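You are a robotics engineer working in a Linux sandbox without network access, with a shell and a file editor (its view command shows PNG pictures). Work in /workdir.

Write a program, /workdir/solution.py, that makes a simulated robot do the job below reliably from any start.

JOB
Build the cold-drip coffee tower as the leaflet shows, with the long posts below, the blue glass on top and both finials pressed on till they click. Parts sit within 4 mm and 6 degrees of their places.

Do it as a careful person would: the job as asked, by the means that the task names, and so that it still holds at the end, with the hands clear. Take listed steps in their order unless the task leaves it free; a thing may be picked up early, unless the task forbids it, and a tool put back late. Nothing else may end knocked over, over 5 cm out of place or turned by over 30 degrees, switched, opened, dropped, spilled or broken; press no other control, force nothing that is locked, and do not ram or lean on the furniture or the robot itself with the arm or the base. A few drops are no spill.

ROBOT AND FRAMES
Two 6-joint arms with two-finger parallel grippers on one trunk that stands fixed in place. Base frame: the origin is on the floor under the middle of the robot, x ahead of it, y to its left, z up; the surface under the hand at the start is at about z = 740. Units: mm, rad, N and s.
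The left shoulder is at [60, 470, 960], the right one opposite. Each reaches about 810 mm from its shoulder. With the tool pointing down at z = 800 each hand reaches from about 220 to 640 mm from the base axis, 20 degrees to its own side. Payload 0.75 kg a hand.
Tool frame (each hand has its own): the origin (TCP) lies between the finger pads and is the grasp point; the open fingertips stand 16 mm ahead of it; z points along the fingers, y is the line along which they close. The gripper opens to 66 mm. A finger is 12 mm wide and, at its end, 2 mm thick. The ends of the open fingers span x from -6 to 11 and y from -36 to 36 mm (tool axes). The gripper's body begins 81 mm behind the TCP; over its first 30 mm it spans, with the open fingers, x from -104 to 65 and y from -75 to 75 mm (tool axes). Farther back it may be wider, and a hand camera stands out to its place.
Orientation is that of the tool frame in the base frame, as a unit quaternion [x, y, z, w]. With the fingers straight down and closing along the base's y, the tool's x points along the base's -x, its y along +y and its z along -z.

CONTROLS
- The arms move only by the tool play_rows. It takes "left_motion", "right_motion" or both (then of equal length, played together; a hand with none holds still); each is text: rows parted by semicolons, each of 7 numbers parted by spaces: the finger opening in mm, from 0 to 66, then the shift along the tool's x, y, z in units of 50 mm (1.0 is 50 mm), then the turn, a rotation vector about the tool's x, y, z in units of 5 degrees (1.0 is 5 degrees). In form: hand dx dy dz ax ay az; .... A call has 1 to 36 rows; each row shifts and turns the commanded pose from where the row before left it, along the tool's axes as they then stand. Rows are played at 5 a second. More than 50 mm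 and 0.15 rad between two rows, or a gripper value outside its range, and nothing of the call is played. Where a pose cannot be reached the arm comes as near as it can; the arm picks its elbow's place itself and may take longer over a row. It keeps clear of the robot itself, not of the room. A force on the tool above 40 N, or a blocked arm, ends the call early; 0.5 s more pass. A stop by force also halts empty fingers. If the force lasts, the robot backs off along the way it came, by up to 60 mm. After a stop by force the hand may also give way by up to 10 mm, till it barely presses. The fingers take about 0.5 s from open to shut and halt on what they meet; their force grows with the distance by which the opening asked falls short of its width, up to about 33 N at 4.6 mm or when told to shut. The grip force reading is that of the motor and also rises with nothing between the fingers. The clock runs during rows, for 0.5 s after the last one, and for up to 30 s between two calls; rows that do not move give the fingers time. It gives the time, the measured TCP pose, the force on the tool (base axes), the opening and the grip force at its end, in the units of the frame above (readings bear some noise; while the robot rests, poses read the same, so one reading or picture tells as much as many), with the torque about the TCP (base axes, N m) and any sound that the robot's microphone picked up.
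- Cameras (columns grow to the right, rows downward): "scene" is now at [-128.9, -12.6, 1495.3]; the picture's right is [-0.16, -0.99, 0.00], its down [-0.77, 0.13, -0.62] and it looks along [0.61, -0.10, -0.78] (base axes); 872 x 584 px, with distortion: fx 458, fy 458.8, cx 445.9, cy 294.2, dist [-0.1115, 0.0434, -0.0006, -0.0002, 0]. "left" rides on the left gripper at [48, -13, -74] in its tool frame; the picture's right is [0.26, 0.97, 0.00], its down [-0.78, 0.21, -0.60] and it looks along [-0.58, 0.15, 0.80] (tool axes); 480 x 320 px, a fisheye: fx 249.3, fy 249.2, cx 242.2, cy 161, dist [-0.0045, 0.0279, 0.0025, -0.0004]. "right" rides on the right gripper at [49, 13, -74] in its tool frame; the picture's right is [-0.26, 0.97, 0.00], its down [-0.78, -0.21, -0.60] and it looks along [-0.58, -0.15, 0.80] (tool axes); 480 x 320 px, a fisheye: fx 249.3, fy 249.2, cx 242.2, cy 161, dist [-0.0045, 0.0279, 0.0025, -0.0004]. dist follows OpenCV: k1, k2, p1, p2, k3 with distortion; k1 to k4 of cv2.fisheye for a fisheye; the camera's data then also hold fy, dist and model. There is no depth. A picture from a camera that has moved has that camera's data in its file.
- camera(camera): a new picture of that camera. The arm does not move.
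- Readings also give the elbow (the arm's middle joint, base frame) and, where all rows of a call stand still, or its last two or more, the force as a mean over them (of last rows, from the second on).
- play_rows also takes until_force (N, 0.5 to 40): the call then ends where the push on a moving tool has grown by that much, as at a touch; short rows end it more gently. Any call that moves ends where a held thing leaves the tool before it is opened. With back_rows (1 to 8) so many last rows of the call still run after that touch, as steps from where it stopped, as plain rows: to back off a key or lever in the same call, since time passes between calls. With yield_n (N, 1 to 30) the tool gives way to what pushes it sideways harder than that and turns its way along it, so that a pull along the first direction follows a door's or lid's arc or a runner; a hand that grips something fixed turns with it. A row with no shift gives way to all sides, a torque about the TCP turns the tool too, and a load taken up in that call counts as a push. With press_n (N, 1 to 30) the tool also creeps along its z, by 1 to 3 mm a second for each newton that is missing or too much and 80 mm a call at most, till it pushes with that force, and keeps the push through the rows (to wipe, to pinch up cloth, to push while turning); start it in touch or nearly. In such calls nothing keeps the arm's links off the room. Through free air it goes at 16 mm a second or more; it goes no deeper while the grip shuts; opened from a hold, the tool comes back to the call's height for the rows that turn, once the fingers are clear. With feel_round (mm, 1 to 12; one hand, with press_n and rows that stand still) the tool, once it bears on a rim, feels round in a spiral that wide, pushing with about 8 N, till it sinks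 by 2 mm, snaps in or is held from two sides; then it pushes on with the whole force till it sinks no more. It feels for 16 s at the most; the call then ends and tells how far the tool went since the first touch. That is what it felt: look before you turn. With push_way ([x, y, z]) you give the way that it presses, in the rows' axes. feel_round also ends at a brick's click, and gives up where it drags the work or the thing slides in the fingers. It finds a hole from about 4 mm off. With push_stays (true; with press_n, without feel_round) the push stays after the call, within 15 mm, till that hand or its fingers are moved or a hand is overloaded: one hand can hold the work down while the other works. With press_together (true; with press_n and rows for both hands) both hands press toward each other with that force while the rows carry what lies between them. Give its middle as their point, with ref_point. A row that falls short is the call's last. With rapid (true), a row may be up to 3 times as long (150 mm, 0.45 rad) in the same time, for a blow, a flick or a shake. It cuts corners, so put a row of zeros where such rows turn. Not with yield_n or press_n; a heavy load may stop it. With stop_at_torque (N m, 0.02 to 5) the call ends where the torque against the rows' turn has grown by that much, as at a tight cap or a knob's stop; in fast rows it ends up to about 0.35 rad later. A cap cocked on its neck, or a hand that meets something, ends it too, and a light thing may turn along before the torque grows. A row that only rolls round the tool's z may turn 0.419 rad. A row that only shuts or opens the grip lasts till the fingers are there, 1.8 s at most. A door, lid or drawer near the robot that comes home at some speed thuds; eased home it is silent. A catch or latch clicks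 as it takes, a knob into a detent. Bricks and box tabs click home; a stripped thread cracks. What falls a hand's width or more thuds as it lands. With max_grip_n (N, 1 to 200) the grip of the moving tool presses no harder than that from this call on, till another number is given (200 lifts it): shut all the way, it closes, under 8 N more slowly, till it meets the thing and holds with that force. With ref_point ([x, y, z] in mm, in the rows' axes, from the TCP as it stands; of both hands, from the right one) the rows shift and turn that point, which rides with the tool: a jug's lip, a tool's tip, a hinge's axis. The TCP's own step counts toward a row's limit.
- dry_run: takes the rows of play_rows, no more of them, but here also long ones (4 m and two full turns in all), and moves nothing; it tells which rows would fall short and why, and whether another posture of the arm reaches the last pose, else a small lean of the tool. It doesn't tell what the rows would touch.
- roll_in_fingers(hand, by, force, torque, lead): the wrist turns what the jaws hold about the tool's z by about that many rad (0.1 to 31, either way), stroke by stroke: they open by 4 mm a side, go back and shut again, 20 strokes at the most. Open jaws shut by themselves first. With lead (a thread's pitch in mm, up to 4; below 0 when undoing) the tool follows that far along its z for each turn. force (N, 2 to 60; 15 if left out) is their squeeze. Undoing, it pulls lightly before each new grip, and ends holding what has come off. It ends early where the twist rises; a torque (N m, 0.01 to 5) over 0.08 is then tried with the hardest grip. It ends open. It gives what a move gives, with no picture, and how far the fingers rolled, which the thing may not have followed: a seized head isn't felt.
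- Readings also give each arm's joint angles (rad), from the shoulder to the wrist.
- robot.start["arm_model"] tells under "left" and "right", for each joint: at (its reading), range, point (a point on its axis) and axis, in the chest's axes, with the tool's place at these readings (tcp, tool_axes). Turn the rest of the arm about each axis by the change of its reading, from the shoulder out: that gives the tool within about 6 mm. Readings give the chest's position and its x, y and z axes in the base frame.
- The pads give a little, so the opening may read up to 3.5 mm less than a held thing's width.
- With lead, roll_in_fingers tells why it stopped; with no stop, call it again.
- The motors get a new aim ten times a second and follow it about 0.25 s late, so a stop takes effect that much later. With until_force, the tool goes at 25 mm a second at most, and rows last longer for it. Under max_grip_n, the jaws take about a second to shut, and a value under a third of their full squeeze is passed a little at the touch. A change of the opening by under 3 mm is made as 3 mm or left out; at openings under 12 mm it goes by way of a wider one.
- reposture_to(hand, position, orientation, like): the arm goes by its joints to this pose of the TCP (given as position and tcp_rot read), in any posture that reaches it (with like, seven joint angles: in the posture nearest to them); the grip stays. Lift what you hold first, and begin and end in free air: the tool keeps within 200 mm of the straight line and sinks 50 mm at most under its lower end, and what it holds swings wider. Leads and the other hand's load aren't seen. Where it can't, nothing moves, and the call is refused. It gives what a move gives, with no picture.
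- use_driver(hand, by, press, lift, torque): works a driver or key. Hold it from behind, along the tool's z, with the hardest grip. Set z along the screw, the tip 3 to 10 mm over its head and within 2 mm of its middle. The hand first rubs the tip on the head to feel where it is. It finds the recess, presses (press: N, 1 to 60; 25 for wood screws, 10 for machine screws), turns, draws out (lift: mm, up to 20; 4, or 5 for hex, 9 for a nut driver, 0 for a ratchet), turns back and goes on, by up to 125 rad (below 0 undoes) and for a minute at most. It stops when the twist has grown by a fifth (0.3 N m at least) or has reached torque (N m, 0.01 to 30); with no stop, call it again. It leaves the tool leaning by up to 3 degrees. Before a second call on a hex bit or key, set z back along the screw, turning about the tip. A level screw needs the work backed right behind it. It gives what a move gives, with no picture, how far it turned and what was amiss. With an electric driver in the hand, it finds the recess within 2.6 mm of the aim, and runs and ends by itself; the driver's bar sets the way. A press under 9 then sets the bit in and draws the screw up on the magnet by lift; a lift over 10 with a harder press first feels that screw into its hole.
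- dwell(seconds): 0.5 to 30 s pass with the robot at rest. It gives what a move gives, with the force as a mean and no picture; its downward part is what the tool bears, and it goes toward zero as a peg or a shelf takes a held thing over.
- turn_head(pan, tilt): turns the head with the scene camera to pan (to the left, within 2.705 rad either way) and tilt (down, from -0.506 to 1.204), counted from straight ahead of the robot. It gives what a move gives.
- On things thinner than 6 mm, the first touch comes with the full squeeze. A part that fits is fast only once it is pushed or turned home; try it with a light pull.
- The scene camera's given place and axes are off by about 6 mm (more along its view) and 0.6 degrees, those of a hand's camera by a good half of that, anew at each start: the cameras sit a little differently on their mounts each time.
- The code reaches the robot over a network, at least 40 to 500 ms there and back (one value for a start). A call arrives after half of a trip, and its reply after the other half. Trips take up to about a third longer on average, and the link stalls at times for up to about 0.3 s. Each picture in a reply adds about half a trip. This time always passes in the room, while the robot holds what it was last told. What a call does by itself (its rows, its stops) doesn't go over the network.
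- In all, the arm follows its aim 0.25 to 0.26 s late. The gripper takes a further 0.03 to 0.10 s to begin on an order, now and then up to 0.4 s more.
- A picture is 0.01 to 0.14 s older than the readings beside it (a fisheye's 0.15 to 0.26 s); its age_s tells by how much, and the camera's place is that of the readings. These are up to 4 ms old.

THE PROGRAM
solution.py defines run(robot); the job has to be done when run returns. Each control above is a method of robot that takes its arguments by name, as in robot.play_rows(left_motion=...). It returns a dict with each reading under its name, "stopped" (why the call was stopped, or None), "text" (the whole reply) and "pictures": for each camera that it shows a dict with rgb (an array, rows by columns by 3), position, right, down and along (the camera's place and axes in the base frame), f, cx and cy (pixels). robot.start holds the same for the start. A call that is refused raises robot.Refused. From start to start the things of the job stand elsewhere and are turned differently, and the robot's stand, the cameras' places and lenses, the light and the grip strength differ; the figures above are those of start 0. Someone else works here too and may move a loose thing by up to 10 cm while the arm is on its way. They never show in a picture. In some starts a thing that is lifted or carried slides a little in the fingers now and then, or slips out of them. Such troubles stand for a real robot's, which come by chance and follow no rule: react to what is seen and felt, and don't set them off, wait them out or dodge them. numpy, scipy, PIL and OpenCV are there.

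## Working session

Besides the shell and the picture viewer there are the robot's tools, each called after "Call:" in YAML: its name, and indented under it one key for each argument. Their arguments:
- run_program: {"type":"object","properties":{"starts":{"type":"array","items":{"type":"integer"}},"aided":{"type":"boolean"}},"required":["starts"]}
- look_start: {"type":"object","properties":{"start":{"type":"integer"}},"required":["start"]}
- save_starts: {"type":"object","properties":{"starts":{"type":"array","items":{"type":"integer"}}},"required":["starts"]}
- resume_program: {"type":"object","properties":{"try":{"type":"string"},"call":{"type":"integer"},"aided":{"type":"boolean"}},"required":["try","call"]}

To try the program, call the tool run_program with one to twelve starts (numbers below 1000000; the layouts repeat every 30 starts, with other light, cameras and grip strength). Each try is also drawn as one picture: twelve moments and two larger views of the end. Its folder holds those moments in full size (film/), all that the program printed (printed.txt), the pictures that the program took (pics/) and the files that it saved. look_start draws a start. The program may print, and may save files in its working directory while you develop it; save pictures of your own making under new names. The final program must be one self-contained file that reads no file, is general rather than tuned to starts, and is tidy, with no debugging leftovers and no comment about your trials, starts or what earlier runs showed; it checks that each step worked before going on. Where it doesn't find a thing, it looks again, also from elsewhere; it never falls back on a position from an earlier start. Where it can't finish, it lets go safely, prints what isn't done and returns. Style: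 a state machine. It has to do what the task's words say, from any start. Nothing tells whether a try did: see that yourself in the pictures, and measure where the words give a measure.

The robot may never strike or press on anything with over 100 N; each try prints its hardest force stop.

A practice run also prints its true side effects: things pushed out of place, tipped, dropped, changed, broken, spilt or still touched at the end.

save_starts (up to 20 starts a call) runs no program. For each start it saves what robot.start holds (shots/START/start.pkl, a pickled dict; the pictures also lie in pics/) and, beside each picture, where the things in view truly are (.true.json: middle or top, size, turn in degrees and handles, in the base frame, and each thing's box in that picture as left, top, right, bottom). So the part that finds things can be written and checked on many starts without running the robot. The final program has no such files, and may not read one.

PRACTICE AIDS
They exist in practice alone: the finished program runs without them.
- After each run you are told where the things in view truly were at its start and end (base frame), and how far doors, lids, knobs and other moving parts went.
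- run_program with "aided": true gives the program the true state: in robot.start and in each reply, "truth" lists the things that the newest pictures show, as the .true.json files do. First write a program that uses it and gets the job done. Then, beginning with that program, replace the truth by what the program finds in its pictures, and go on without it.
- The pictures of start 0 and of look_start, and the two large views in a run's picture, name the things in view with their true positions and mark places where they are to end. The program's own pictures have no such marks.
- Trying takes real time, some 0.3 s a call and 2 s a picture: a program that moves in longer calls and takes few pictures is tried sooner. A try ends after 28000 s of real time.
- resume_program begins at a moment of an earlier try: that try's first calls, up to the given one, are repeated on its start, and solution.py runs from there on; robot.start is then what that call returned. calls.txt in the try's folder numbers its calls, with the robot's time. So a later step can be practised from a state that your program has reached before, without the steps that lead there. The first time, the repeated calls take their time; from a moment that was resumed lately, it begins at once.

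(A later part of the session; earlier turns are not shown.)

View /workdir/pics/m0.png

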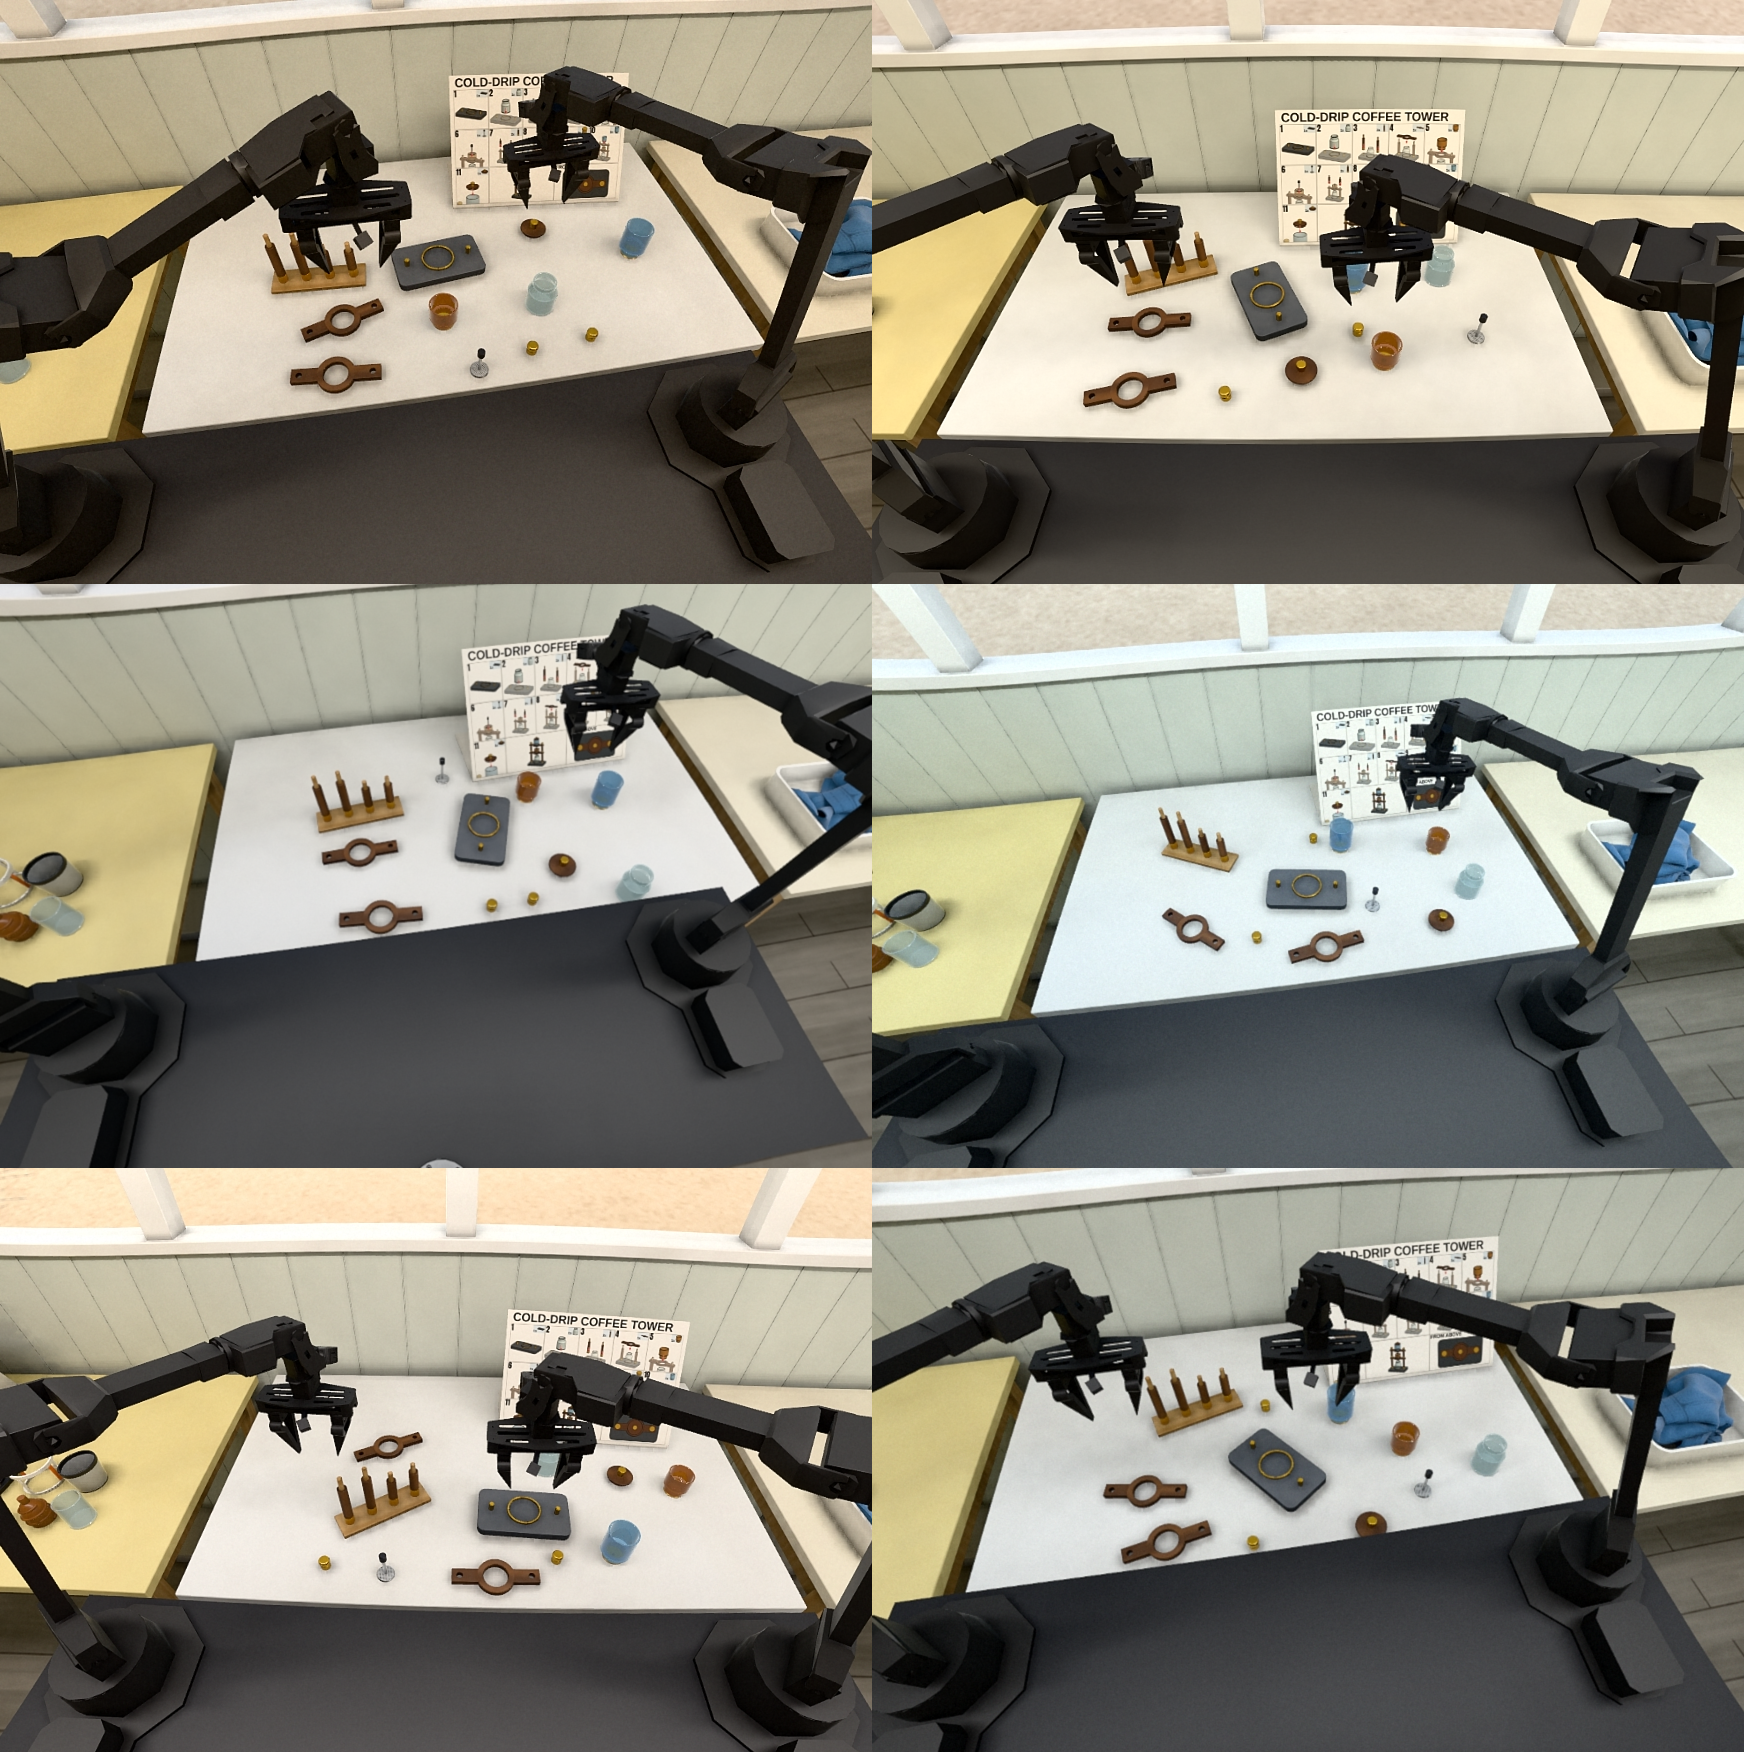

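```bash
cd /workdir; cat > solution.py <<'E'
import numpy as np, time
from scipy.spatial.transform import Rotation as Rot
def pose(r,h): return np.array(r[h+'_position'],float), Rot.from_quat(r[h+'_tcp_rot'])
def rows(p0,R0,p1,R1,g,step=30,astep=0.12):
    dv=(R0.inv()*R1).as_rotvec(); n=int(max(1,np.ceil(np.linalg.norm(p1-p0)/step),np.ceil(np.linalg.norm(dv)/astep)))
    out=[];R=R0
    for i in range(n):
        d=R.inv().apply((p1-p0)/n)/50; a=np.degrees(dv/n)/5
        out.append(' '.join('%.4f'%x for x in [g,*d,*a])); R=R*Rot.from_rotvec(dv/n)
    return out
DOWN=Rot.from_quat([0,1,0,0])
def run(robot):
    r=robot.start
    print([k for k in dir(robot) if not k.startswith('_')])
    cmd={h:pose(r,h) for h in ('left','right')}
    def go(h,p,R,g=66):
        p=np.array(p,float)
        rs=rows(*cmd[h],p,R,g)
        r=robot.play_rows(**{h+'_motion':';'.join(rs)})
        cmd[h]=(p,R)
        q,Q=pose(r,h)
        print(h,'cmd',p,'got',q,'err',q-p,'rot err',np.degrees((Q*R.inv()).as_rotvec()).round(2),r['stopped'],list(r.get('pictures',{})),r['clock'])
        return r
    r=go('left',[300,400,1050],DOWN)
    print(r['text'])
    for y in (-270,-380,-490):
        for z,x in ((980,640),(900,610)):
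            R=Rot.from_euler('y',-45,degrees=True)*DOWN
            r=go('right',[x,y,z],R)
    r=go('right',[300,-500,1050],DOWN)
    r=robot.camera(camera='scene');print(r['text'], r.keys())
    r=robot.dry_run(right_motion='66 -10 0 0 0 0 0');print(r)
    r=robot.turn_head(pan=-0.35,tilt=0.6);print(r['text'],list(r['pictures']))
E
```

```text
(no output)
```

Call:
run_program:
  starts: [0]

```text
start 0: the program ran to its end; ended at 18 s after 11 calls; force stops 0; side effects: none; picture: runs/004_start0/film.png
truly, at the start (base frame, mm): iron tower base middle [537.0, -104.0, 759.0], turned 97.0 degrees; long post middle [537.0, 229.0, 817.0], turned -92.0 degrees; short post middle [533.0, 129.0, 797.0], turned -92.0 degrees; wooden bridge middle [295.0, 121.0, 746.0], turned -94.0 degrees; long post middle [535.0, 179.0, 817.0], turned -92.0 degrees; short post middle [531.0, 79.0, 797.0], turned -92.0 degrees; wooden bridge middle [416.0, 105.0, 746.0], turned -71.0 degrees; small carafe middle [397.0, -294.0, 778.0], turned 38.0 degrees; amber brewing glass middle [386.0, -93.0, 769.0], turned -8.0 degrees; stemmed filter middle [268.0, -141.0, 774.0], turned -63.0 degrees; blue water glass middle [509.0, -544.0, 780.0], turned -85.0 degrees; wooden lid middle [609.0, -340.0, 755.0], turned -76.0 degrees; brass finial middle [302.0, -371.0, 752.0], turned 13.0 degrees; brass finial middle [291.0, -248.0, 752.0], turned 138.0 degrees; coffee tower leaflet middle [790.0, -384.0, 873.0], turned -94.0 degrees; peg board middle [534.0, 154.0, 752.0], turned -92.0 degrees
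truly, at the end (base frame, mm): iron tower base middle [537.0, -104.0, 759.0], turned 97.0 degrees; long post middle [537.0, 229.0, 817.0], turned -92.0 degrees; short post middle [533.0, 129.0, 797.0], turned -92.0 degrees; wooden bridge middle [295.0, 121.0, 746.0], turned -94.0 degrees; long post middle [535.0, 179.0, 817.0], turned -92.0 degrees; short post middle [531.0, 79.0, 797.0], turned -92.0 degrees; wooden bridge middle [416.0, 105.0, 746.0], turned -71.0 degrees; small carafe middle [397.0, -294.0, 778.0], turned 38.0 degrees; amber brewing glass middle [386.0, -93.0, 769.0], turned -8.0 degrees; stemmed filter middle [268.0, -141.0, 774.0], turned -63.0 degrees; blue water glass middle [509.0, -544.0, 780.0], turned -85.0 degrees; wooden lid middle [609.0, -340.0, 755.0], turned -76.0 degrees; brass finial middle [302.0, -371.0, 752.0], turned 13.0 degrees; brass finial middle [291.0, -248.0, 752.0], turned 138.0 degrees
right_position: [451.2, -278.3, 983.2]
right_tcp_rot: [-0.002, 1.0, -0.004, -0.006]
right_wrist_force: [0.6, 0.0, 0.2]
right_wrist_torque: [0.11, -0.05, 0.01]
right_gripper_width: 66.0
right_grip_force: 0.1
right_joint angles: [0.457, 0.288, 0.0, 1.442, -0.002, 1.426, 0.452]
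right_elbow: [187.9, -406.9, 1231.2]
left joints allow a turn about the tool's z of: [3.316, -2.793]
chest position: [-0.1, -0.0, 960.0]
chest axes: [[1.0, 0.0, 0.0], [0.0, 1.0, 0.0], [0.0, 0.0, 1.0]]
head pan, tilt: [-0.161, 0.902]
right cmd [ 640. -270.  980.] got [ 635.9 -270.3  980.1] err [-4.1 -0.3  0.1] rot err [-0.11  0.59 -0.04] None [] 5.5
right cmd [ 610. -270.  900.] got [ 612.5 -268.9  904.5] err [2.5 1.1 4.5] rot err [ 0.18 -0.43 -0.42] None [] 6.8
right cmd [ 640. -380.  980.] got [ 638.8 -382.2  964.7] err [ -1.2  -2.2 -15.3] rot err [-0.32  1.57 -0.13] None [] 8.5
right cmd [ 610. -380.  900.] got [ 613.7 -380.6  905. ] err [ 3.7 -0.6  5. ] rot err [ 0.37 -0.39 -0.59] None [] 9.8
right cmd [ 640. -490.  980.] got [ 637.8 -492.3  963.9] err [ -2.2  -2.3 -16.1] rot err [ 0.49  1.67 -0.29] None [] 11.6
right cmd [ 610. -490.  900.] got [ 611.3 -490.   904.2] err [1.3 0.  4.2] rot err [ 0.47 -0.28  0.07] None [] 12.9
right cmd [ 300. -500. 1050.] got [ 300.4 -498.6 1044.1] err [ 0.4  1.4 -5.9] rot err [ 0.8   0.34 -0.23] None [] 16.0
taken dict_keys(['stopped', 'text', 'taken', 'pictures'])
{'stopped': None, 'text': 'right hand would fall short: row 1 (row 1: the arm is stretched; short by 208.0 mm and 0.0 rad; no clear posture reaches the last pose from here)', 'right hand would fall short': 'row 1 (row 1: the arm is stretched; short by 208.0 mm and 0.0 rad; no clear posture reaches the last pose from here)', 'pictures': {}}
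clock: 17.9
left_position: [297.7, 400.2, 1047.7]
left_tcp_rot: [-0.001, 1.0, -0.005, -0.004]
left_wrist_force: [3.0, -1.6, 0.3]
left_wrist_torque: [0.05, 0.04, 0.02]
left_gripper_width: 66.0
left_grip_force: 0.0
left_joint angles: [0.276, -0.363, 0.0, 1.981, 0.012, 1.529, 0.276]
left_elbow: [11.0, 484.2, 1261.9]
right_position: [299.7, -498.6, 1045.1]
right_tcp_rot: [0.002, 1.0, 0.007, -0.004]
right_wrist_force: [1.2, -0.1, -2.3]
right_wrist_torque: [-0.01, -0.16, 0.0]
right_gripper_width: 66.0
right_grip_force: 0.1
right_joint angles: [-0.129, -0.382, 0.0, 2.005, 0.012, 1.527, -0.127]
right_elbow: [3.8, -463.1, 1261.1]
chest position: [-0.1, -0.0, 960.0]
chest axes: [[1.0, 0.0, 0.0], [0.0, 1.0, 0.0], [0.0, 0.0, 1.0]]
head pan, tilt: [-0.351, 0.6] []
```

```bash
cd /workdir; ls -R runs/004_start0 | head -40; head -50 runs/004_start0/printed.txt; cat runs/004_start0/calls.txt | cut -c1-250
python3 - <<'E'
s=open('solution.py').read()
i=s.index("    r=go('left',[300")
s=s[:i]+'''    r=go('left',[300,400,1050],DOWN)
    for y in (-260,-380,-500):
        for z,x in ((1000,690),(920,660),(850,640)):
            R=Rot.from_euler('y',-35,degrees=True)*DOWN
            r=go('right',[x,y,z],R)
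            robot.camera(camera='right')
    r=go('right',[300,-500,1050],DOWN)
    r=robot.turn_head(pan=-0.35,tilt=0.6)
    r=robot.camera(camera='scene')
'''
open('solution.py','w').write(s)
E
```

```text
runs/004_start0:
calls.txt
film
film.png
pics
printed.txt
solution.py

runs/004_start0/film:
00_0s.png
01_0s.png
02_6s.png
03_6s.png
04_6s.png
05_12s.png
06_12s.png
07_16s.png
08_16s.png
09_16s.png
10_18s.png
11_18s.png

runs/004_start0/pics:
000_left.json
000_left.png
000_right.json
000_right.png
000_scene.json
000_scene.png
011_scene.json
011_scene.png
['Refused', 'start']
left cmd [ 300.  400. 1050.] got [ 299.   400.1 1048.3] err [-1.   0.1 -1.7] rot err [-0.34  0.34  0.11] None [] 3.3
clock: 3.3
left_position: [299.0, 400.1, 1048.3]
left_tcp_rot: [-0.001, 1.0, -0.003, -0.003]
left_wrist_force: [4.4, -0.7, 1.9]
left_wrist_torque: [0.06, 0.04, 0.0]
left_gripper_width: 66.0
left_grip_force: 0.0
left_joint angles: [0.278, -0.36, 0.0, 1.976, 0.009, 1.529, 0.278]
left_elbow: [12.0, 484.1, 1262.0]
right_position: [451.2, -278.3, 983.2]
right_tcp_rot: [-0.002, 1.0, -0.004, -0.006]
right_wrist_force: [0.6, 0.0, 0.2]
right_wrist_torque: [0.11, -0.05, 0.01]
right_gripper_width: 66.0
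right_grip_force: 0.1
right_joint angles: [0.457, 0.288, 0.0, 1.442, -0.002, 1.426, 0.452]
right_elbow: [187.9, -406.9, 1231.2]
left joints allow a turn about the tool's z of: [3.316, -2.793]
chest position: [-0.1, -0.0, 960.0]
chest axes: [[1.0, 0.0, 0.0], [0.0, 1.0, 0.0], [0.0, 0.0, 1.0]]
head pan, tilt: [-0.161, 0.902]
right cmd [ 640. -270.  980.] got [ 635.9 -270.3  980.1] err [-4.1 -0.3  0.1] rot err [-0.11  0.59 -0.04] None [] 5.5
right cmd [ 610. -270.  900.] got [ 612.5 -268.9  904.5] err [2.5 1.1 4.5] rot err [ 0.18 -0.43 -0.42] None [] 6.8
right cmd [ 640. -380.  980.] got [ 638.8 -382.2  964.7] err [ -1.2  -2.2 -15.3] rot err [-0.32  1.57 -0.13] None [] 8.5
right cmd [ 610. -380.  900.] got [ 613.7 -380.6  905. ] err [ 3.7 -0.6  5. ] rot err [ 0.37 -0.39 -0.59] None [] 9.8
right cmd [ 640. -490.  980.] got [ 637.8 -492.3  963.9] err [ -2.2  -2.3 -16.1] rot err [ 0.49  1.67 -0.29] None [] 11.6
right cmd [ 610. -490.  900.] got [ 611.3 -490.   904.2] err [1.3 0.  4.2] rot err [ 0.47 -0.28  0.07] None [] 12.9
right cmd [ 300. -500. 1050.] got [ 300.4 -498.6 1044.1] err [ 0.4  1.4 -5.9] rot err [ 0.8   0.34 -0.23] None [] 16.0
taken dict_keys(['stopped', 'text', 'taken', 'pictures'])
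{'stopped': None, 'text': 'right hand would fall short: row 1 (row 1: the arm is stretched; short by 208.0 mm and 0.0 rad; no clear posture reaches the last pose from here)', 'right hand would fall short': 'row 1 (row 1: the arm is stretched; short by 208.0 mm and 0.0 rad; no clear posture reaches the last pose from here)', 'pictures': {}}
clock: 17.9
left_position: [297.7, 400.2, 1047.7]
left_tcp_rot: [-0.001, 1.0, -0.005, -0.004]
left_wrist_force: [3.0, -1.6, 0.3]
left_wrist_torque: [0.05, 0.04, 0.02]
left_gripper_width: 66.0
left_grip_force: 0.0
left_joint angles: [0.276, -0.363, 0.0, 1.981, 0.012, 1.529, 0.276]
left_elbow: [11.0, 484.2, 1261.9]
right_position: [299.7, -498.6, 1045.1]
right_tcp_rot: [0.002, 1.0, 0.007, -0.004]
right_wrist_force: [1.2, -0.1, -2.3]
right_wrist_torque: [-0.01, -0.16, 0.0]
right_gripper_width: 66.0
right_grip_force: 0.1
right_joint angles: [-0.129, -0.382, 0.0, 2.005, 0.012, 1.527, -0.127]
right_elbow: [3.8, -463.1, 1261.1]
chest position: [-0.1, -0.0, 960.0]
1 3.3 s play_rows
2 5.5 s play_rows
3 6.8 s play_rows
4 8.5 s play_rows
5 9.8 s play_rows
6 11.6 s play_rows
7 12.9 s play_rows
8 16.0 s play_rows
9 16.2 s camera
10 16.5 s dry_run
11 17.9 s turn_head
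```

Call:
run_program:
  starts: [0]

```text
start 0: the program ran to its end; ended at 26 s after 22 calls; force stops 0; side effects: none; picture: runs/005_start0/film.png
truly, at the start (base frame, mm): iron tower base middle [537.0, -104.0, 759.0], turned 97.0 degrees; long post middle [537.0, 229.0, 817.0], turned -92.0 degrees; short post middle [533.0, 129.0, 797.0], turned -92.0 degrees; wooden bridge middle [295.0, 121.0, 746.0], turned -94.0 degrees; long post middle [535.0, 179.0, 817.0], turned -92.0 degrees; short post middle [531.0, 79.0, 797.0], turned -92.0 degrees; wooden bridge middle [416.0, 105.0, 746.0], turned -71.0 degrees; small carafe middle [397.0, -294.0, 778.0], turned 38.0 degrees; amber brewing glass middle [386.0, -93.0, 769.0], turned -8.0 degrees; stemmed filter middle [268.0, -141.0, 774.0], turned -63.0 degrees; blue water glass middle [509.0, -544.0, 780.0], turned -85.0 degrees; wooden lid middle [609.0, -340.0, 755.0], turned -76.0 degrees; brass finial middle [302.0, -371.0, 752.0], turned 13.0 degrees; brass finial middle [291.0, -248.0, 752.0], turned 138.0 degrees; coffee tower leaflet middle [790.0, -384.0, 873.0], turned -94.0 degrees; peg board middle [534.0, 154.0, 752.0], turned -92.0 degrees
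truly, at the end (base frame, mm): iron tower base middle [537.0, -104.0, 759.0], turned 97.0 degrees; long post middle [537.0, 229.0, 817.0], turned -92.0 degrees; short post middle [533.0, 129.0, 797.0], turned -92.0 degrees; wooden bridge middle [295.0, 121.0, 746.0], turned -94.0 degrees; long post middle [535.0, 179.0, 817.0], turned -92.0 degrees; short post middle [531.0, 79.0, 797.0], turned -92.0 degrees; wooden bridge middle [416.0, 105.0, 746.0], turned -71.0 degrees; small carafe middle [397.0, -294.0, 778.0], turned 38.0 degrees; amber brewing glass middle [386.0, -93.0, 769.0], turned -8.0 degrees; stemmed filter middle [268.0, -141.0, 774.0], turned -63.0 degrees; blue water glass middle [509.0, -544.0, 780.0], turned -85.0 degrees; wooden lid middle [609.0, -340.0, 755.0], turned -76.0 degrees; brass finial middle [302.0, -371.0, 752.0], turned 13.0 degrees; brass finial middle [291.0, -248.0, 752.0], turned 138.0 degrees
['Refused', 'start']
left cmd [ 300.  400. 1050.] got [ 298.8  399.5 1048.3] err [-1.2 -0.5 -1.7] rot err [-0.34  0.34  0.11] None [] 3.3
right cmd [ 690. -260. 1000.] got [ 686.2 -259.6  999.3] err [-3.8  0.4 -0.7] rot err [0.22 0.56 0.07] None [] 5.8
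right cmd [ 660. -260.  920.] got [ 659.9 -258.5  901.6] err [ -0.1   1.5 -18.4] rot err [-0.51  1.76  0.08] None [] 7.4
right cmd [ 640. -260.  850.] got [ 640.3 -262.7  845.9] err [ 0.3 -2.7 -4.1] rot err [-0.04  0.56 -0.25] None [] 9.0
right cmd [ 690. -380. 1000.] got [ 690.4 -382.7  987.6] err [  0.4  -2.7 -12.4] rot err [ 0.03  1.28 -0.11] None [] 11.5
right cmd [ 660. -380.  920.] got [ 660.3 -380.3  909.2] err [  0.3  -0.3 -10.8] rot err [0.11 1.76 0.03] None [] 13.1
right cmd [ 640. -380.  850.] got [ 641.5 -380.4  855.2] err [ 1.5 -0.4  5.2] rot err [ 0.36 -0.17 -0.01] None [] 14.7
right cmd [ 690. -500. 1000.] got [ 686.7 -499.   997.3] err [-3.3  1.  -2.7] rot err [ 0.43 -0.02 -0.22] None [] 17.1
right cmd [ 660. -500.  920.] got [ 658.4 -497.3  906.7] err [ -1.6   2.7 -13.3] rot err [0.69 1.39 0.1 ] None [] 18.9
right cmd [ 640. -500.  850.] got [ 640.4 -497.3  856.6] err [0.4 2.7 6.6] rot err [ 0.62 -0.38 -0.05] None [] 20.5
right cmd [ 300. -500. 1050.] got [ 301.1 -496.  1050.6] err [1.1 4.  0.6] rot err [ 0.8  -0.34 -0.11] None [] 24.3
```

```bash
cd /workdir; cat > mont.py <<'E'
import sys,cv2,glob,numpy as np
# usage: mont.py out cols scale [rot] files...
out=sys.argv[1];cols=int(sys.argv[2]);sc=float(sys.argv[3]);fs=sys.argv[4:]
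rot=fs[0]=='rot'
if rot: fs=fs[1:]
ims=[]
for f in fs:
    im=cv2.imread(f)
    if rot: im=im[::-1,::-1].copy()
    im=cv2.resize(im,None,fx=sc,fy=sc,interpolation=cv2.INTER_CUBIC if sc>1 else cv2.INTER_AREA)
    cv2.putText(im,f.split('/')[-1][:-4],(3,14),0,0.45,(255,0,255),1)
    ims.append(im)
h=max(i.shape[0] for i in ims);w=max(i.shape[1] for i in ims)
ims=[cv2.copyMakeBorder(i,0,h-i.shape[0],0,w-i.shape[1],0) for i in ims]
while len(ims)%cols: ims.append(ims[0]*0)
cv2.imwrite(out,np.vstack([np.hstack(ims[i:i+cols]) for i in range(0,len(ims),cols)]))
E
python3 mont.py pics/a.png 3 1.3 rot $(ls runs/005_start0/pics/0*_right.png | tail -9)
```

```text
(no output)
```

View /workdir/pics/a.png

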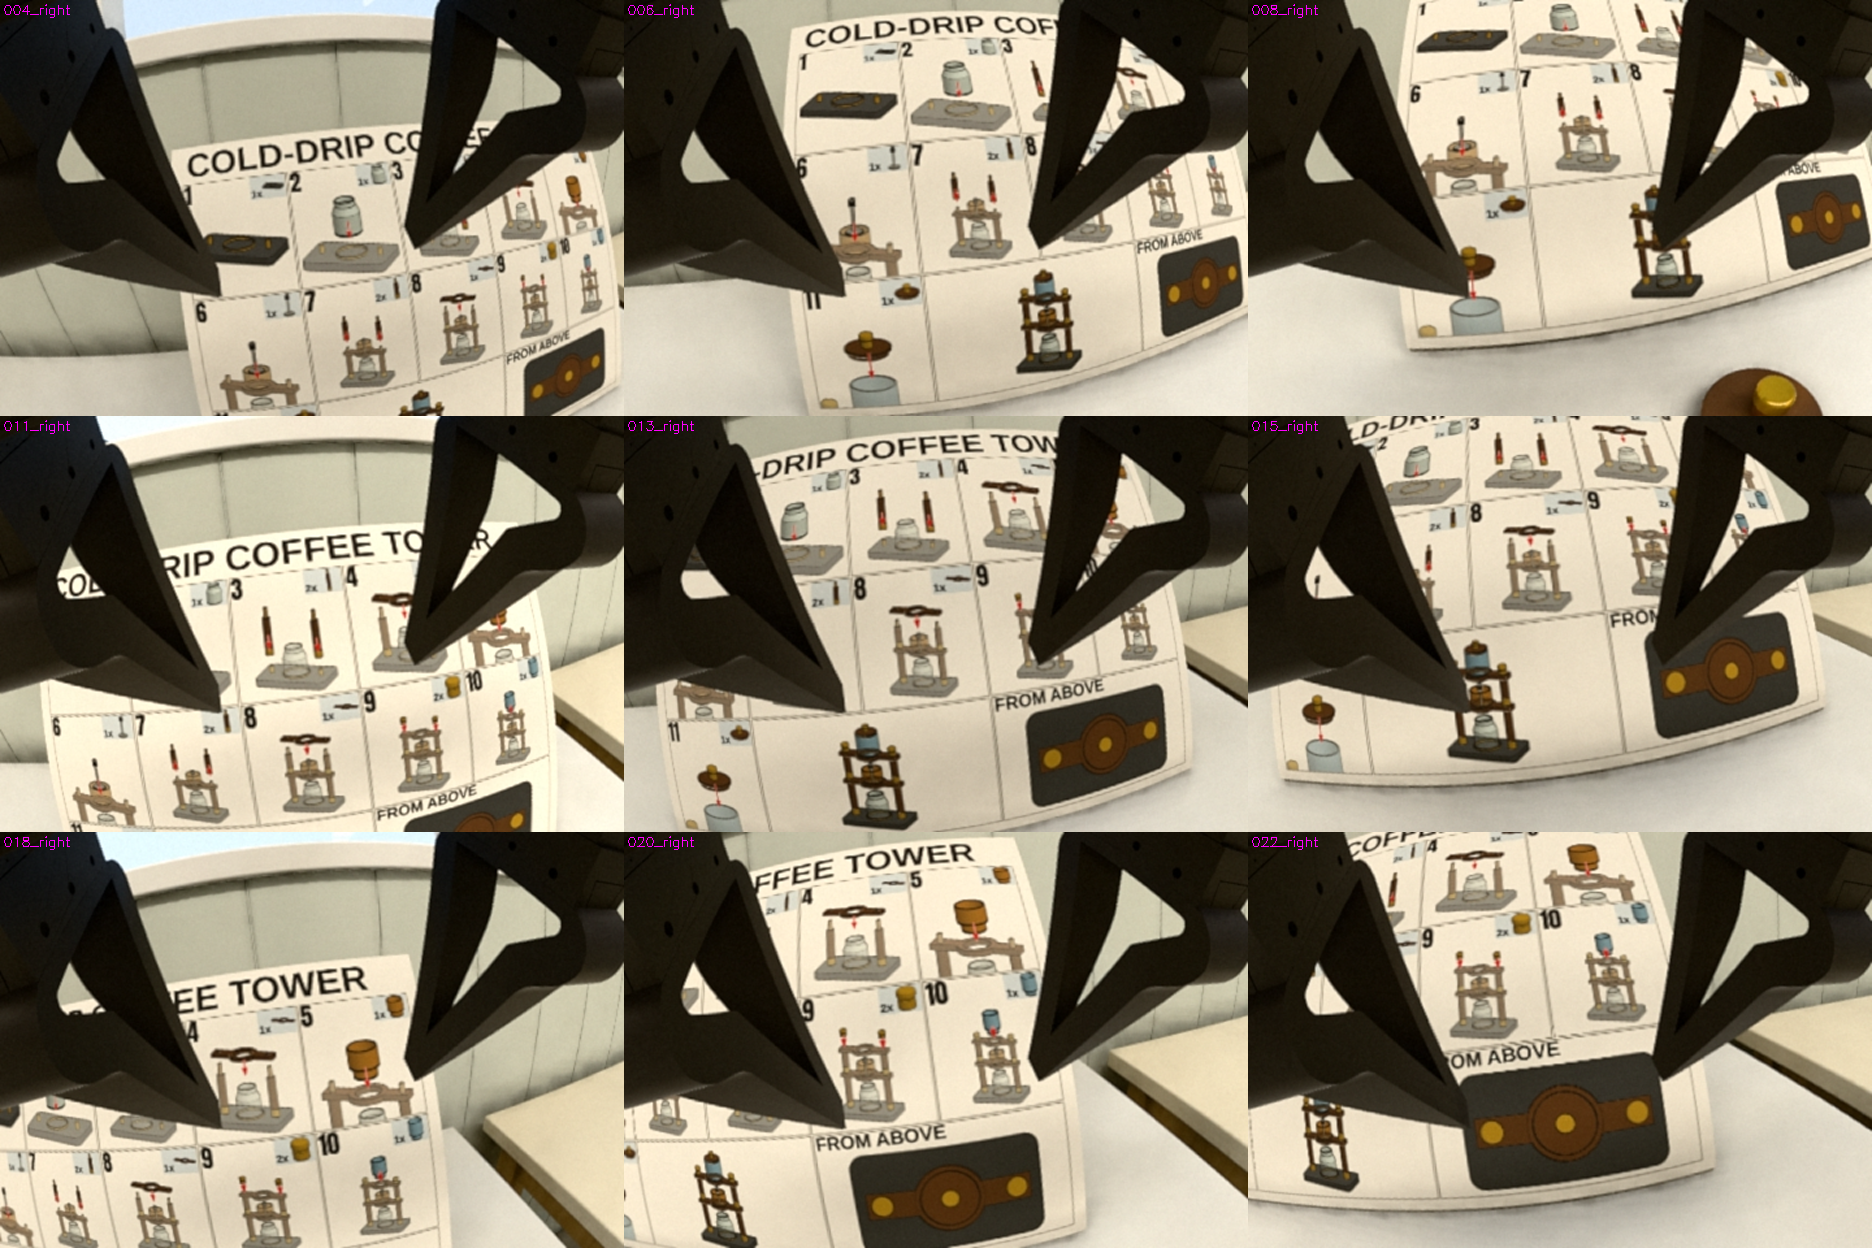

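View /workdir/runs/005_start0/film.png

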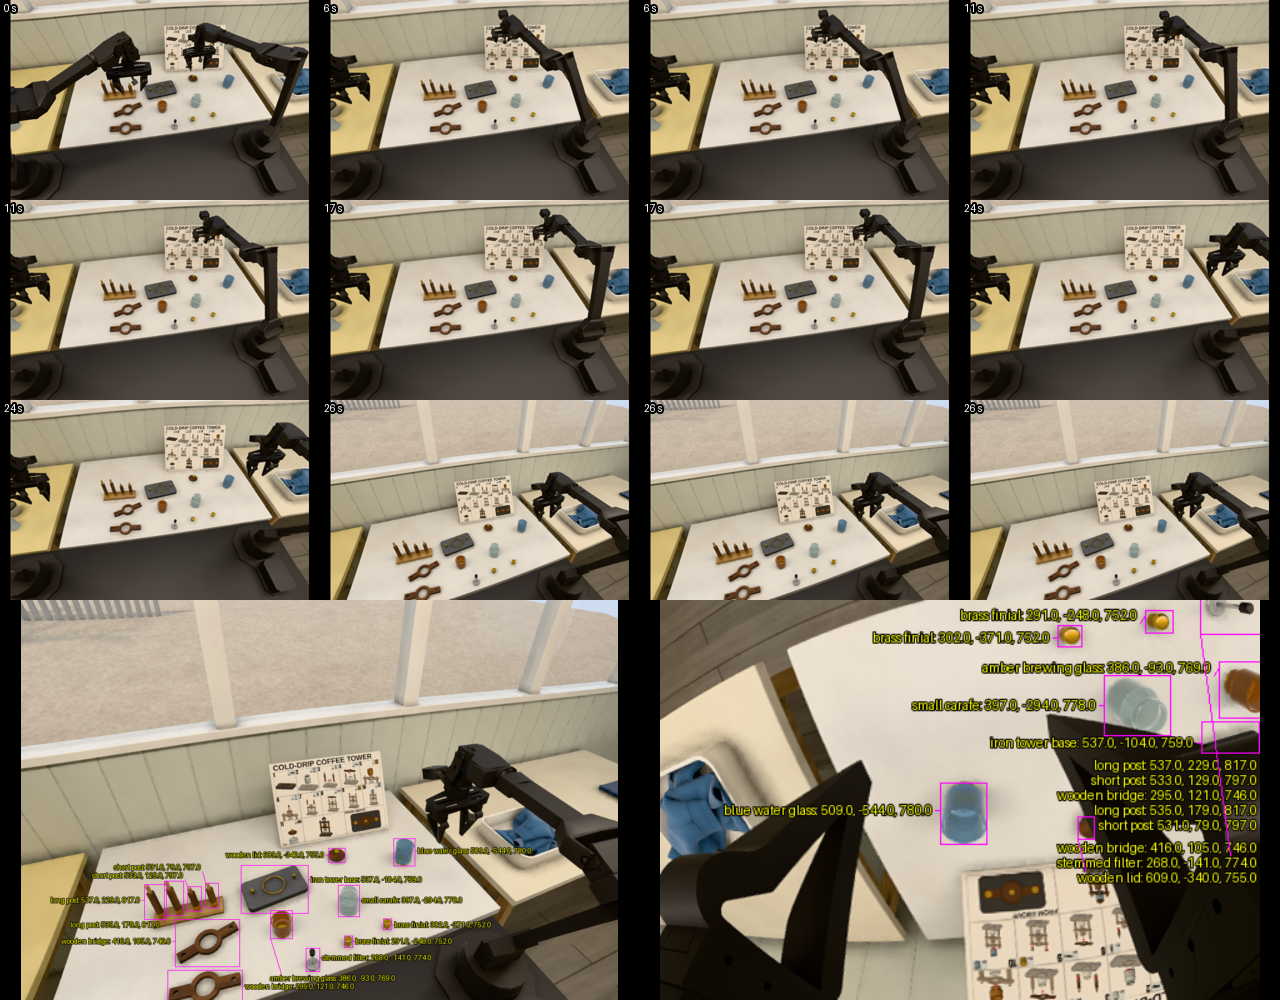

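```bash
cd /workdir; python3 -c "
import cv2
print(cv2.imread('runs/005_start0/film/'+sorted(__import__('os').listdir('runs/005_start0/film'))[3]).shape)
import pickle
for s in range(0,30,3):
    d=pickle.load(open(f'shots/{s}/start.pkl','rb'))
    for c in ('scene','left','right'):
        p=d['pictures'][c]; print(s,c,p['f'],p['fy'],p['cx'],p['cy'],p['dist'],p['rgb'].shape)
    print(d['arm_model']['left']['point'][0],d['arm_model']['right']['point'][0])
"; ls runs/005_start0/film
```

```text
(400, 640, 3)
0 scene 458.0 458.8 445.9 294.2 [-0.1115  0.0434 -0.0006 -0.0002  0.    ] (584, 872, 3)
0 left 249.3 249.2 242.2 161.0 [-0.0045  0.0279  0.0025 -0.0004] (320, 480, 3)
0 right 249.3 249.2 242.2 161.0 [-0.0045  0.0279  0.0025 -0.0004] (320, 480, 3)
[60.0, 470.0, -48.0] [60.0, -470.0, -48.1]
3 scene 393.8 394.5 445.9 294.2 [-0.1115  0.0434 -0.0006 -0.0002  0.    ] (584, 872, 3)
3 left 249.3 249.2 242.2 161.0 [-0.0045  0.0279  0.0025 -0.0004] (320, 480, 3)
3 right 249.3 249.2 242.2 161.0 [-0.0045  0.0279  0.0025 -0.0004] (320, 480, 3)
[60.0, 470.0, -48.0] [60.0, -470.0, -48.1]
6 scene 414.1 414.8 445.9 294.2 [-0.1115  0.0434 -0.0006 -0.0002  0.    ] (584, 872, 3)
6 left 249.3 249.2 242.2 161.0 [-0.0045  0.0279  0.0025 -0.0004] (320, 480, 3)
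6 right 249.3 249.2 242.2 161.0 [-0.0045  0.0279  0.0025 -0.0004] (320, 480, 3)
[60.0, 470.0, -48.0] [60.0, -470.0, -48.1]
9 scene 455.5 456.3 445.9 294.2 [-0.1115  0.0434 -0.0006 -0.0002  0.    ] (584, 872, 3)
9 left 249.3 249.2 242.2 161.0 [-0.0045  0.0279  0.0025 -0.0004] (320, 480, 3)
9 right 249.3 249.2 242.2 161.0 [-0.0045  0.0279  0.0025 -0.0004] (320, 480, 3)
[60.0, 470.0, -48.0] [60.0, -470.0, -48.0]
12 scene 411.2 411.9 445.9 294.2 [-0.1115  0.0434 -0.0006 -0.0002  0.    ] (584, 872, 3)
12 left 249.3 249.2 242.2 161.0 [-0.0045  0.0279  0.0025 -0.0004] (320, 480, 3)
12 right 249.3 249.2 242.2 161.0 [-0.0045  0.0279  0.0025 -0.0004] (320, 480, 3)
[60.0, 470.0, -48.1] [60.0, -470.0, -48.0]
15 scene 465.5 466.3 445.9 294.2 [-0.1115  0.0434 -0.0006 -0.0002  0.    ] (584, 872, 3)
15 left 249.3 249.2 242.2 161.0 [-0.0045  0.0279  0.0025 -0.0004] (320, 480, 3)
15 right 249.3 249.2 242.2 161.0 [-0.0045  0.0279  0.0025 -0.0004] (320, 480, 3)
[60.0, 470.0, -48.0] [60.0, -470.0, -48.0]
18 scene 497.9 498.7 445.9 294.2 [-0.1115  0.0434 -0.0006 -0.0002  0.    ] (584, 872, 3)
18 left 249.3 249.2 242.2 161.0 [-0.0045  0.0279  0.0025 -0.0004] (320, 480, 3)
18 right 249.3 249.2 242.2 161.0 [-0.0045  0.0279  0.0025 -0.0004] (320, 480, 3)
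[60.0, 470.0, -48.0] [60.0, -470.0, -48.1]
21 scene 360.6 361.3 445.9 294.2 [-0.1115  0.0434 -0.0006 -0.0002  0.    ] (584, 872, 3)
21 left 249.3 249.2 242.2 161.0 [-0.0045  0.0279  0.0025 -0.0004] (320, 480, 3)
21 right 249.3 249.2 242.2 161.0 [-0.0045  0.0279  0.0025 -0.0004] (320, 480, 3)
[60.0, 470.0, -48.0] [60.0, -470.0, -48.1]
24 scene 491.0 491.8 445.9 294.2 [-0.1115  0.0434 -0.0006 -0.0002  0.    ] (584, 872, 3)
24 left 249.3 249.2 242.2 161.0 [-0.0045  0.0279  0.0025 -0.0004] (320, 480, 3)
24 right 249.3 249.2 242.2 161.0 [-0.0045  0.0279  0.0025 -0.0004] (320, 480, 3)
[60.0, 470.0, -48.0] [60.0, -470.0, -48.1]
27 scene 422.1 422.8 445.9 294.2 [-0.1115  0.0434 -0.0006 -0.0002  0.    ] (584, 872, 3)
27 left 249.3 249.2 242.2 161.0 [-0.0045  0.0279  0.0025 -0.0004] (320, 480, 3)
27 right 249.3 249.2 242.2 161.0 [-0.0045  0.0279  0.0025 -0.0004] (320, 480, 3)
[60.0, 470.0, -48.1] [60.0, -470.0, -48.0]
00_0s.png
01_6s.png
02_6s.png
03_11s.png
04_11s.png
05_17s.png
06_17s.png
07_24s.png
08_24s.png
09_26s.png
10_26s.png
11_26s.png
```

```bash
cd /workdir; mkdir -p dev; cat > dev/head0.py <<'E'
import numpy as np, time, pickle
from scipy.spatial.transform import Rotation as Rot
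def pose(r,h): return np.array(r[h+'_position'],float), Rot.from_quat(r[h+'_tcp_rot'])
def rows(p0,R0,p1,R1,g,step=30,astep=0.12):
    dv=(R0.inv()*R1).as_rotvec(); n=int(max(1,np.ceil(np.linalg.norm(p1-p0)/step),np.ceil(np.linalg.norm(dv)/astep)))
    out=[];R=R0
    for i in range(n):
        d=R.inv().apply((p1-p0)/n)/50; a=np.degrees(dv/n)/5
        out.append(' '.join('%.4f'%x for x in [g,*d,*a])); R=R*Rot.from_rotvec(dv/n)
    return out
DOWN=Rot.from_quat([0,1,0,0])
def ori(yaw=0,pitch=0,roll=0):
    return Rot.from_euler('z',yaw,degrees=True)*Rot.from_euler('y',-pitch,degrees=True)*Rot.from_euler('x',roll,degrees=True)*DOWN
class D:
    def __init__(s,robot):
        s.robot=robot;s.r=robot.start;s.cmd={h:pose(s.r,h) for h in ('left','right')};s.g={'left':66,'right':66};s.log=[];s.n=0
    def go(s,h,p,R,g=None,wait=0,step=30,**kw):
        if g is not None: s.g[h]=g
        p=np.array(p,float)
        rs=rows(*s.cmd[h],p,R,s.g[h],step)+['%g 0 0 0 0 0 0'%s.g[h]]*wait
        r=s.r=s.robot.play_rows(**{h+'_motion':';'.join(rs)},**kw);s.n+=1
        s.cmd[h]=(p,R)
        q,Q=pose(r,h)
        s.log.append(dict(kind='go',h=h,cmd=(p,R.as_quat()),r=r,n=s.n))
        print(s.n,h,'cmd',p.round(1),'err',(q-p).round(1),'rot',np.degrees((Q*R.inv()).as_rotvec()).round(2),'F',r[h+'_wrist_force'],'w',r[h+'_gripper_width'],r[h+'_grip_force'],r['stopped'],r['clock'],r.get('sound',''))
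        return r
    def pic(s,c,tag=''):
        r=s.robot.camera(camera=c);s.n+=1
        s.log.append(dict(kind='pic',c=c,pic=r['pictures'][c],r=s.r,truth=r.get('truth'),tag=tag,n=s.n))
        return r
    def save(s):
        pickle.dump(dict(start=s.robot.start,log=s.log),open('log.pkl','wb'))
E
cat dev/head0.py > solution.py; cat >> solution.py <<'E'
def run(robot):
    d=D(robot)
    def view(h,target,yaw,pitch,dist,tag,up=0):
        R=ori(yaw,pitch)
        cam=np.array([48,-13 if h=='left' else 13,-74.])
        look=np.array([-0.40,0,0.92]); look/=np.linalg.norm(look)
        p=np.array(target,float)-R.apply(cam+look*dist)
        d.go(h,p,R,wait=3); d.pic(h,tag)
    d.go('left',[330,200,1000],DOWN)
    d.go('right',[400,-278,1000],DOWN)
    # bridges, posts by left
    view('left',[295,121,746],0,-15,150,'bridge')
    view('left',[416,105,746],0,-15,150,'bridge')
    view('left',[416,105,746],0,20,150,'bridge')
    d.go('left',[430,200,950],ori(0,20))
    view('left',[536,204,860],0,20,150,'long')
    view('left',[536,204,820],0,55,170,'long')
    view('left',[532,104,800],0,50,170,'short')
    view('left',[532,104,840],0,20,140,'short')
    d.go('left',[480,100,950],ori(0,0))
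    view('left',[537,-104,760],-30,-15,180,'base')
    view('left',[537,-104,760],-30,20,180,'base')
    view('left',[537,-170,770],-60,30,140,'base')
    d.go('left',[430,0,950],ori(0,0))
    d.go('left',[300,400,1000],DOWN)
    for nm,t in (('carafe',[397,-294,780]),('amber',[386,-93,770]),('filter',[268,-141,775]),('finial',[302,-371,752]),('blue',[509,-544,780]),('lid',[609,-340,755])):
        yaw=np.degrees(np.arctan2(t[1]+470,t[0]-60))
        d.go('right',[t[0]-30,t[1],930],ori(yaw,0))
        view('right',t,yaw,-15,160,nm)
        view('right',t,yaw,15,150,nm)
        if nm in('carafe','amber','blue','filter'): view('right',t,yaw,45,150,nm)
        else: view('right',t,yaw,35,125,nm)
        d.go('right',[t[0]-50,t[1],930],ori(yaw,0))
    d.go('right',[300,-500,1000],DOWN)
    d.pic('scene')
    d.save()
E
```

```text
(no output)
```

Call:
run_program:
  starts: [0]
  aided: true

```text
start 0: the program ran to its end; ended at 103 s after 76 calls; force stops 1, the hardest at 45 N; side effects: tower filter on the floor; picture: runs/006_start0/film.png
truly, at the start (base frame, mm): iron tower base middle [537.0, -104.0, 759.0], turned 97.0 degrees; long post middle [537.0, 229.0, 817.0], turned -92.0 degrees; short post middle [533.0, 129.0, 797.0], turned -92.0 degrees; wooden bridge middle [295.0, 121.0, 746.0], turned -94.0 degrees; long post middle [535.0, 179.0, 817.0], turned -92.0 degrees; short post middle [531.0, 79.0, 797.0], turned -92.0 degrees; wooden bridge middle [416.0, 105.0, 746.0], turned -71.0 degrees; small carafe middle [397.0, -294.0, 778.0], turned 38.0 degrees; amber brewing glass middle [386.0, -93.0, 769.0], turned -8.0 degrees; stemmed filter middle [268.0, -141.0, 774.0], turned -63.0 degrees; blue water glass middle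 [509.0, -544.0, 780.0], turned -85.0 degrees; wooden lid middle [609.0, -340.0, 755.0], turned -76.0 degrees; brass finial middle [302.0, -371.0, 752.0], turned 13.0 degrees; brass finial middle [291.0, -248.0, 752.0], turned 138.0 degrees; coffee tower leaflet middle [790.0, -384.0, 873.0], turned -94.0 degrees; peg board middle [534.0, 154.0, 752.0], turned -92.0 degrees
truly, at the end (base frame, mm): iron tower base middle [537.0, -104.0, 759.0], turned 97.0 degrees; long post middle [537.0, 229.0, 817.0], turned -92.0 degrees; short post middle [533.0, 129.0, 797.0], turned -92.0 degrees; wooden bridge middle [295.0, 121.0, 746.0], turned -94.0 degrees; long post middle [535.0, 179.0, 817.0], turned -92.0 degrees; short post middle [531.0, 79.0, 797.0], turned -92.0 degrees; wooden bridge middle [416.0, 105.0, 746.0], turned -71.0 degrees; small carafe middle [451.0, -313.0, 778.0], turned 38.0 degrees; amber brewing glass middle [362.0, -83.0, 769.0], turned 18.0 degrees; blue water glass middle [658.0, -633.0, 770.0], turned -62.0 degrees; wooden lid middle [609.0, -340.0, 755.0], turned -76.0 degrees; brass finial middle [302.0, -371.0, 752.0], turned 13.0 degrees; brass finial middle [291.0, -248.0, 752.0], turned 138.0 degrees
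] F [2.6, 4.1, -4.4] w 66.0 0.1 None 65.8 
48 right cmd [ 250.5 -193.   811.6] err [ 79.2  11.8 -51.1] rot [  3.71 -17.99  -4.66] F [-6.1, -9.9, 24.5] w 64.9 0.1 None 68.0 
50 right cmd [ 218. -141.  930.] err [ 40.6   2.8 -83.1] rot [  0.8  -17.43  -1.81] F [-1.1, -1.8, -1.9] w 66.0 0.0 None 70.7 
51 right cmd [ 272. -371.  930.] err [ 28.1   7.7 -70.4] rot [  1.12 -17.02  -2.43] F [3.1, 2.9, -1.6] w 66.0 0.0 None 73.0 
52 right cmd [ 310.2 -381.7  826.3] err [ 54.2   7.9 -51.1] rot [  1.44 -17.47  -2.46] F [-4.0, -2.0, 1.0] w 66.0 0.0 None 75.2 
54 right cmd [ 281.1 -393.6  810.3] err [ 73.4  14.8 -47. ] rot [-3.7  -5.18 -1.91] F [-10.0, -2.4, 16.3] w 65.7 0.0 None 77.3 
56 right cmd [ 284.  -392.4  784.2] err [ 70.3  13.7 -20.9] rot [-10.8   13.22  -2.21] F [-12.6, -3.6, 19.1] w 65.7 0.1 None 78.5 
58 right cmd [ 252. -371.  930.] err [ 101.7   -8.2 -166.8] rot [  2.24 -19.15  -2.03] F [-5.0, -3.9, 9.3] w 65.6 0.0 None 79.8 
59 right cmd [ 479. -544.  930.] err [  78.9  -12.7 -104.9] rot [  2.75 -18.58  -2.02] F [-4.8, 0.5, 1.7] w 66.0 0.0 None 82.6 
60 right cmd [ 510.4 -557.4  854.3] err [102.5 -12.1 -92.5] rot [  2.69 -18.41  -2.21] F [-8.7, 1.1, 1.2] w 66.0 0.0 None 84.5 
62 right cmd [ 479.4 -552.3  838.3] err [121.4 -22.2 -73.7] rot [  3.04 -18.76  -2.45] F [-4.8, 1.5, 2.5] w 66.0 0.1 stopped in row 7 (right hand): the force on the tool passed its limit at 45 N (the readings are from after the stop); the commanded pose is now the measured one 86.8 
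64 right cmd [ 454.3 -548.2  816.6] err [149.1 -26.9 -52.3] rot [ 6.92  5.34 -0.28] F [1.1, -0.2, 1.4] w 66.0 0.0 None 88.4 
66 right cmd [ 459. -544.  930.] err [ 142.4  -30.7 -167.7] rot [ -0.98 -37.74  -2.56] F [0.5, 1.1, 1.7] w 65.9 0.1 None 89.6 
67 right cmd [ 579. -340.  930.] err [127.5 -34.7 -94. ] rot [ -1.03 -37.46  -3.5 ] F [-9.9, -2.0, 1.0] w 66.0 0.0 None 92.0 
68 right cmd [ 615.5 -351.8  829.3] err [137.7 -31.4 -11.9] rot [  0.31 -45.35  -2.46] F [-20.0, -3.1, 4.1] w 66.0 0.0 None 93.4 
70 right cmd [ 584.9 -359.1  813.3] err [161.1 -28.  -37.3] rot [ -0.91 -38.3   -3.51] F [1.3, 1.3, 0.0] w 66.0 0.1 None 95.5 
72 right cmd [ 587.8 -358.4  787.2] err [159.3 -30.1 -10.5] rot [ -4.46 -19.44  -5.02] F [0.7, 1.8, 0.4] w 66.0 0.0 None 96.7 
74 right cmd [ 559. -340.  930.] err [112.5 -20.  -37.1] rot [ -4.74 -19.    -4.43] F [-4.5, -1.8, -2.4] w 66.0 0.1 None 99.4 
75 right cmd [ 300. -500. 1000.] err [  92.1    6.  -113. ] rot [ -4.38 -19.    -4.38] F [4.8, 0.0, -1.2] w 66.0 0.1 None 102.3
```

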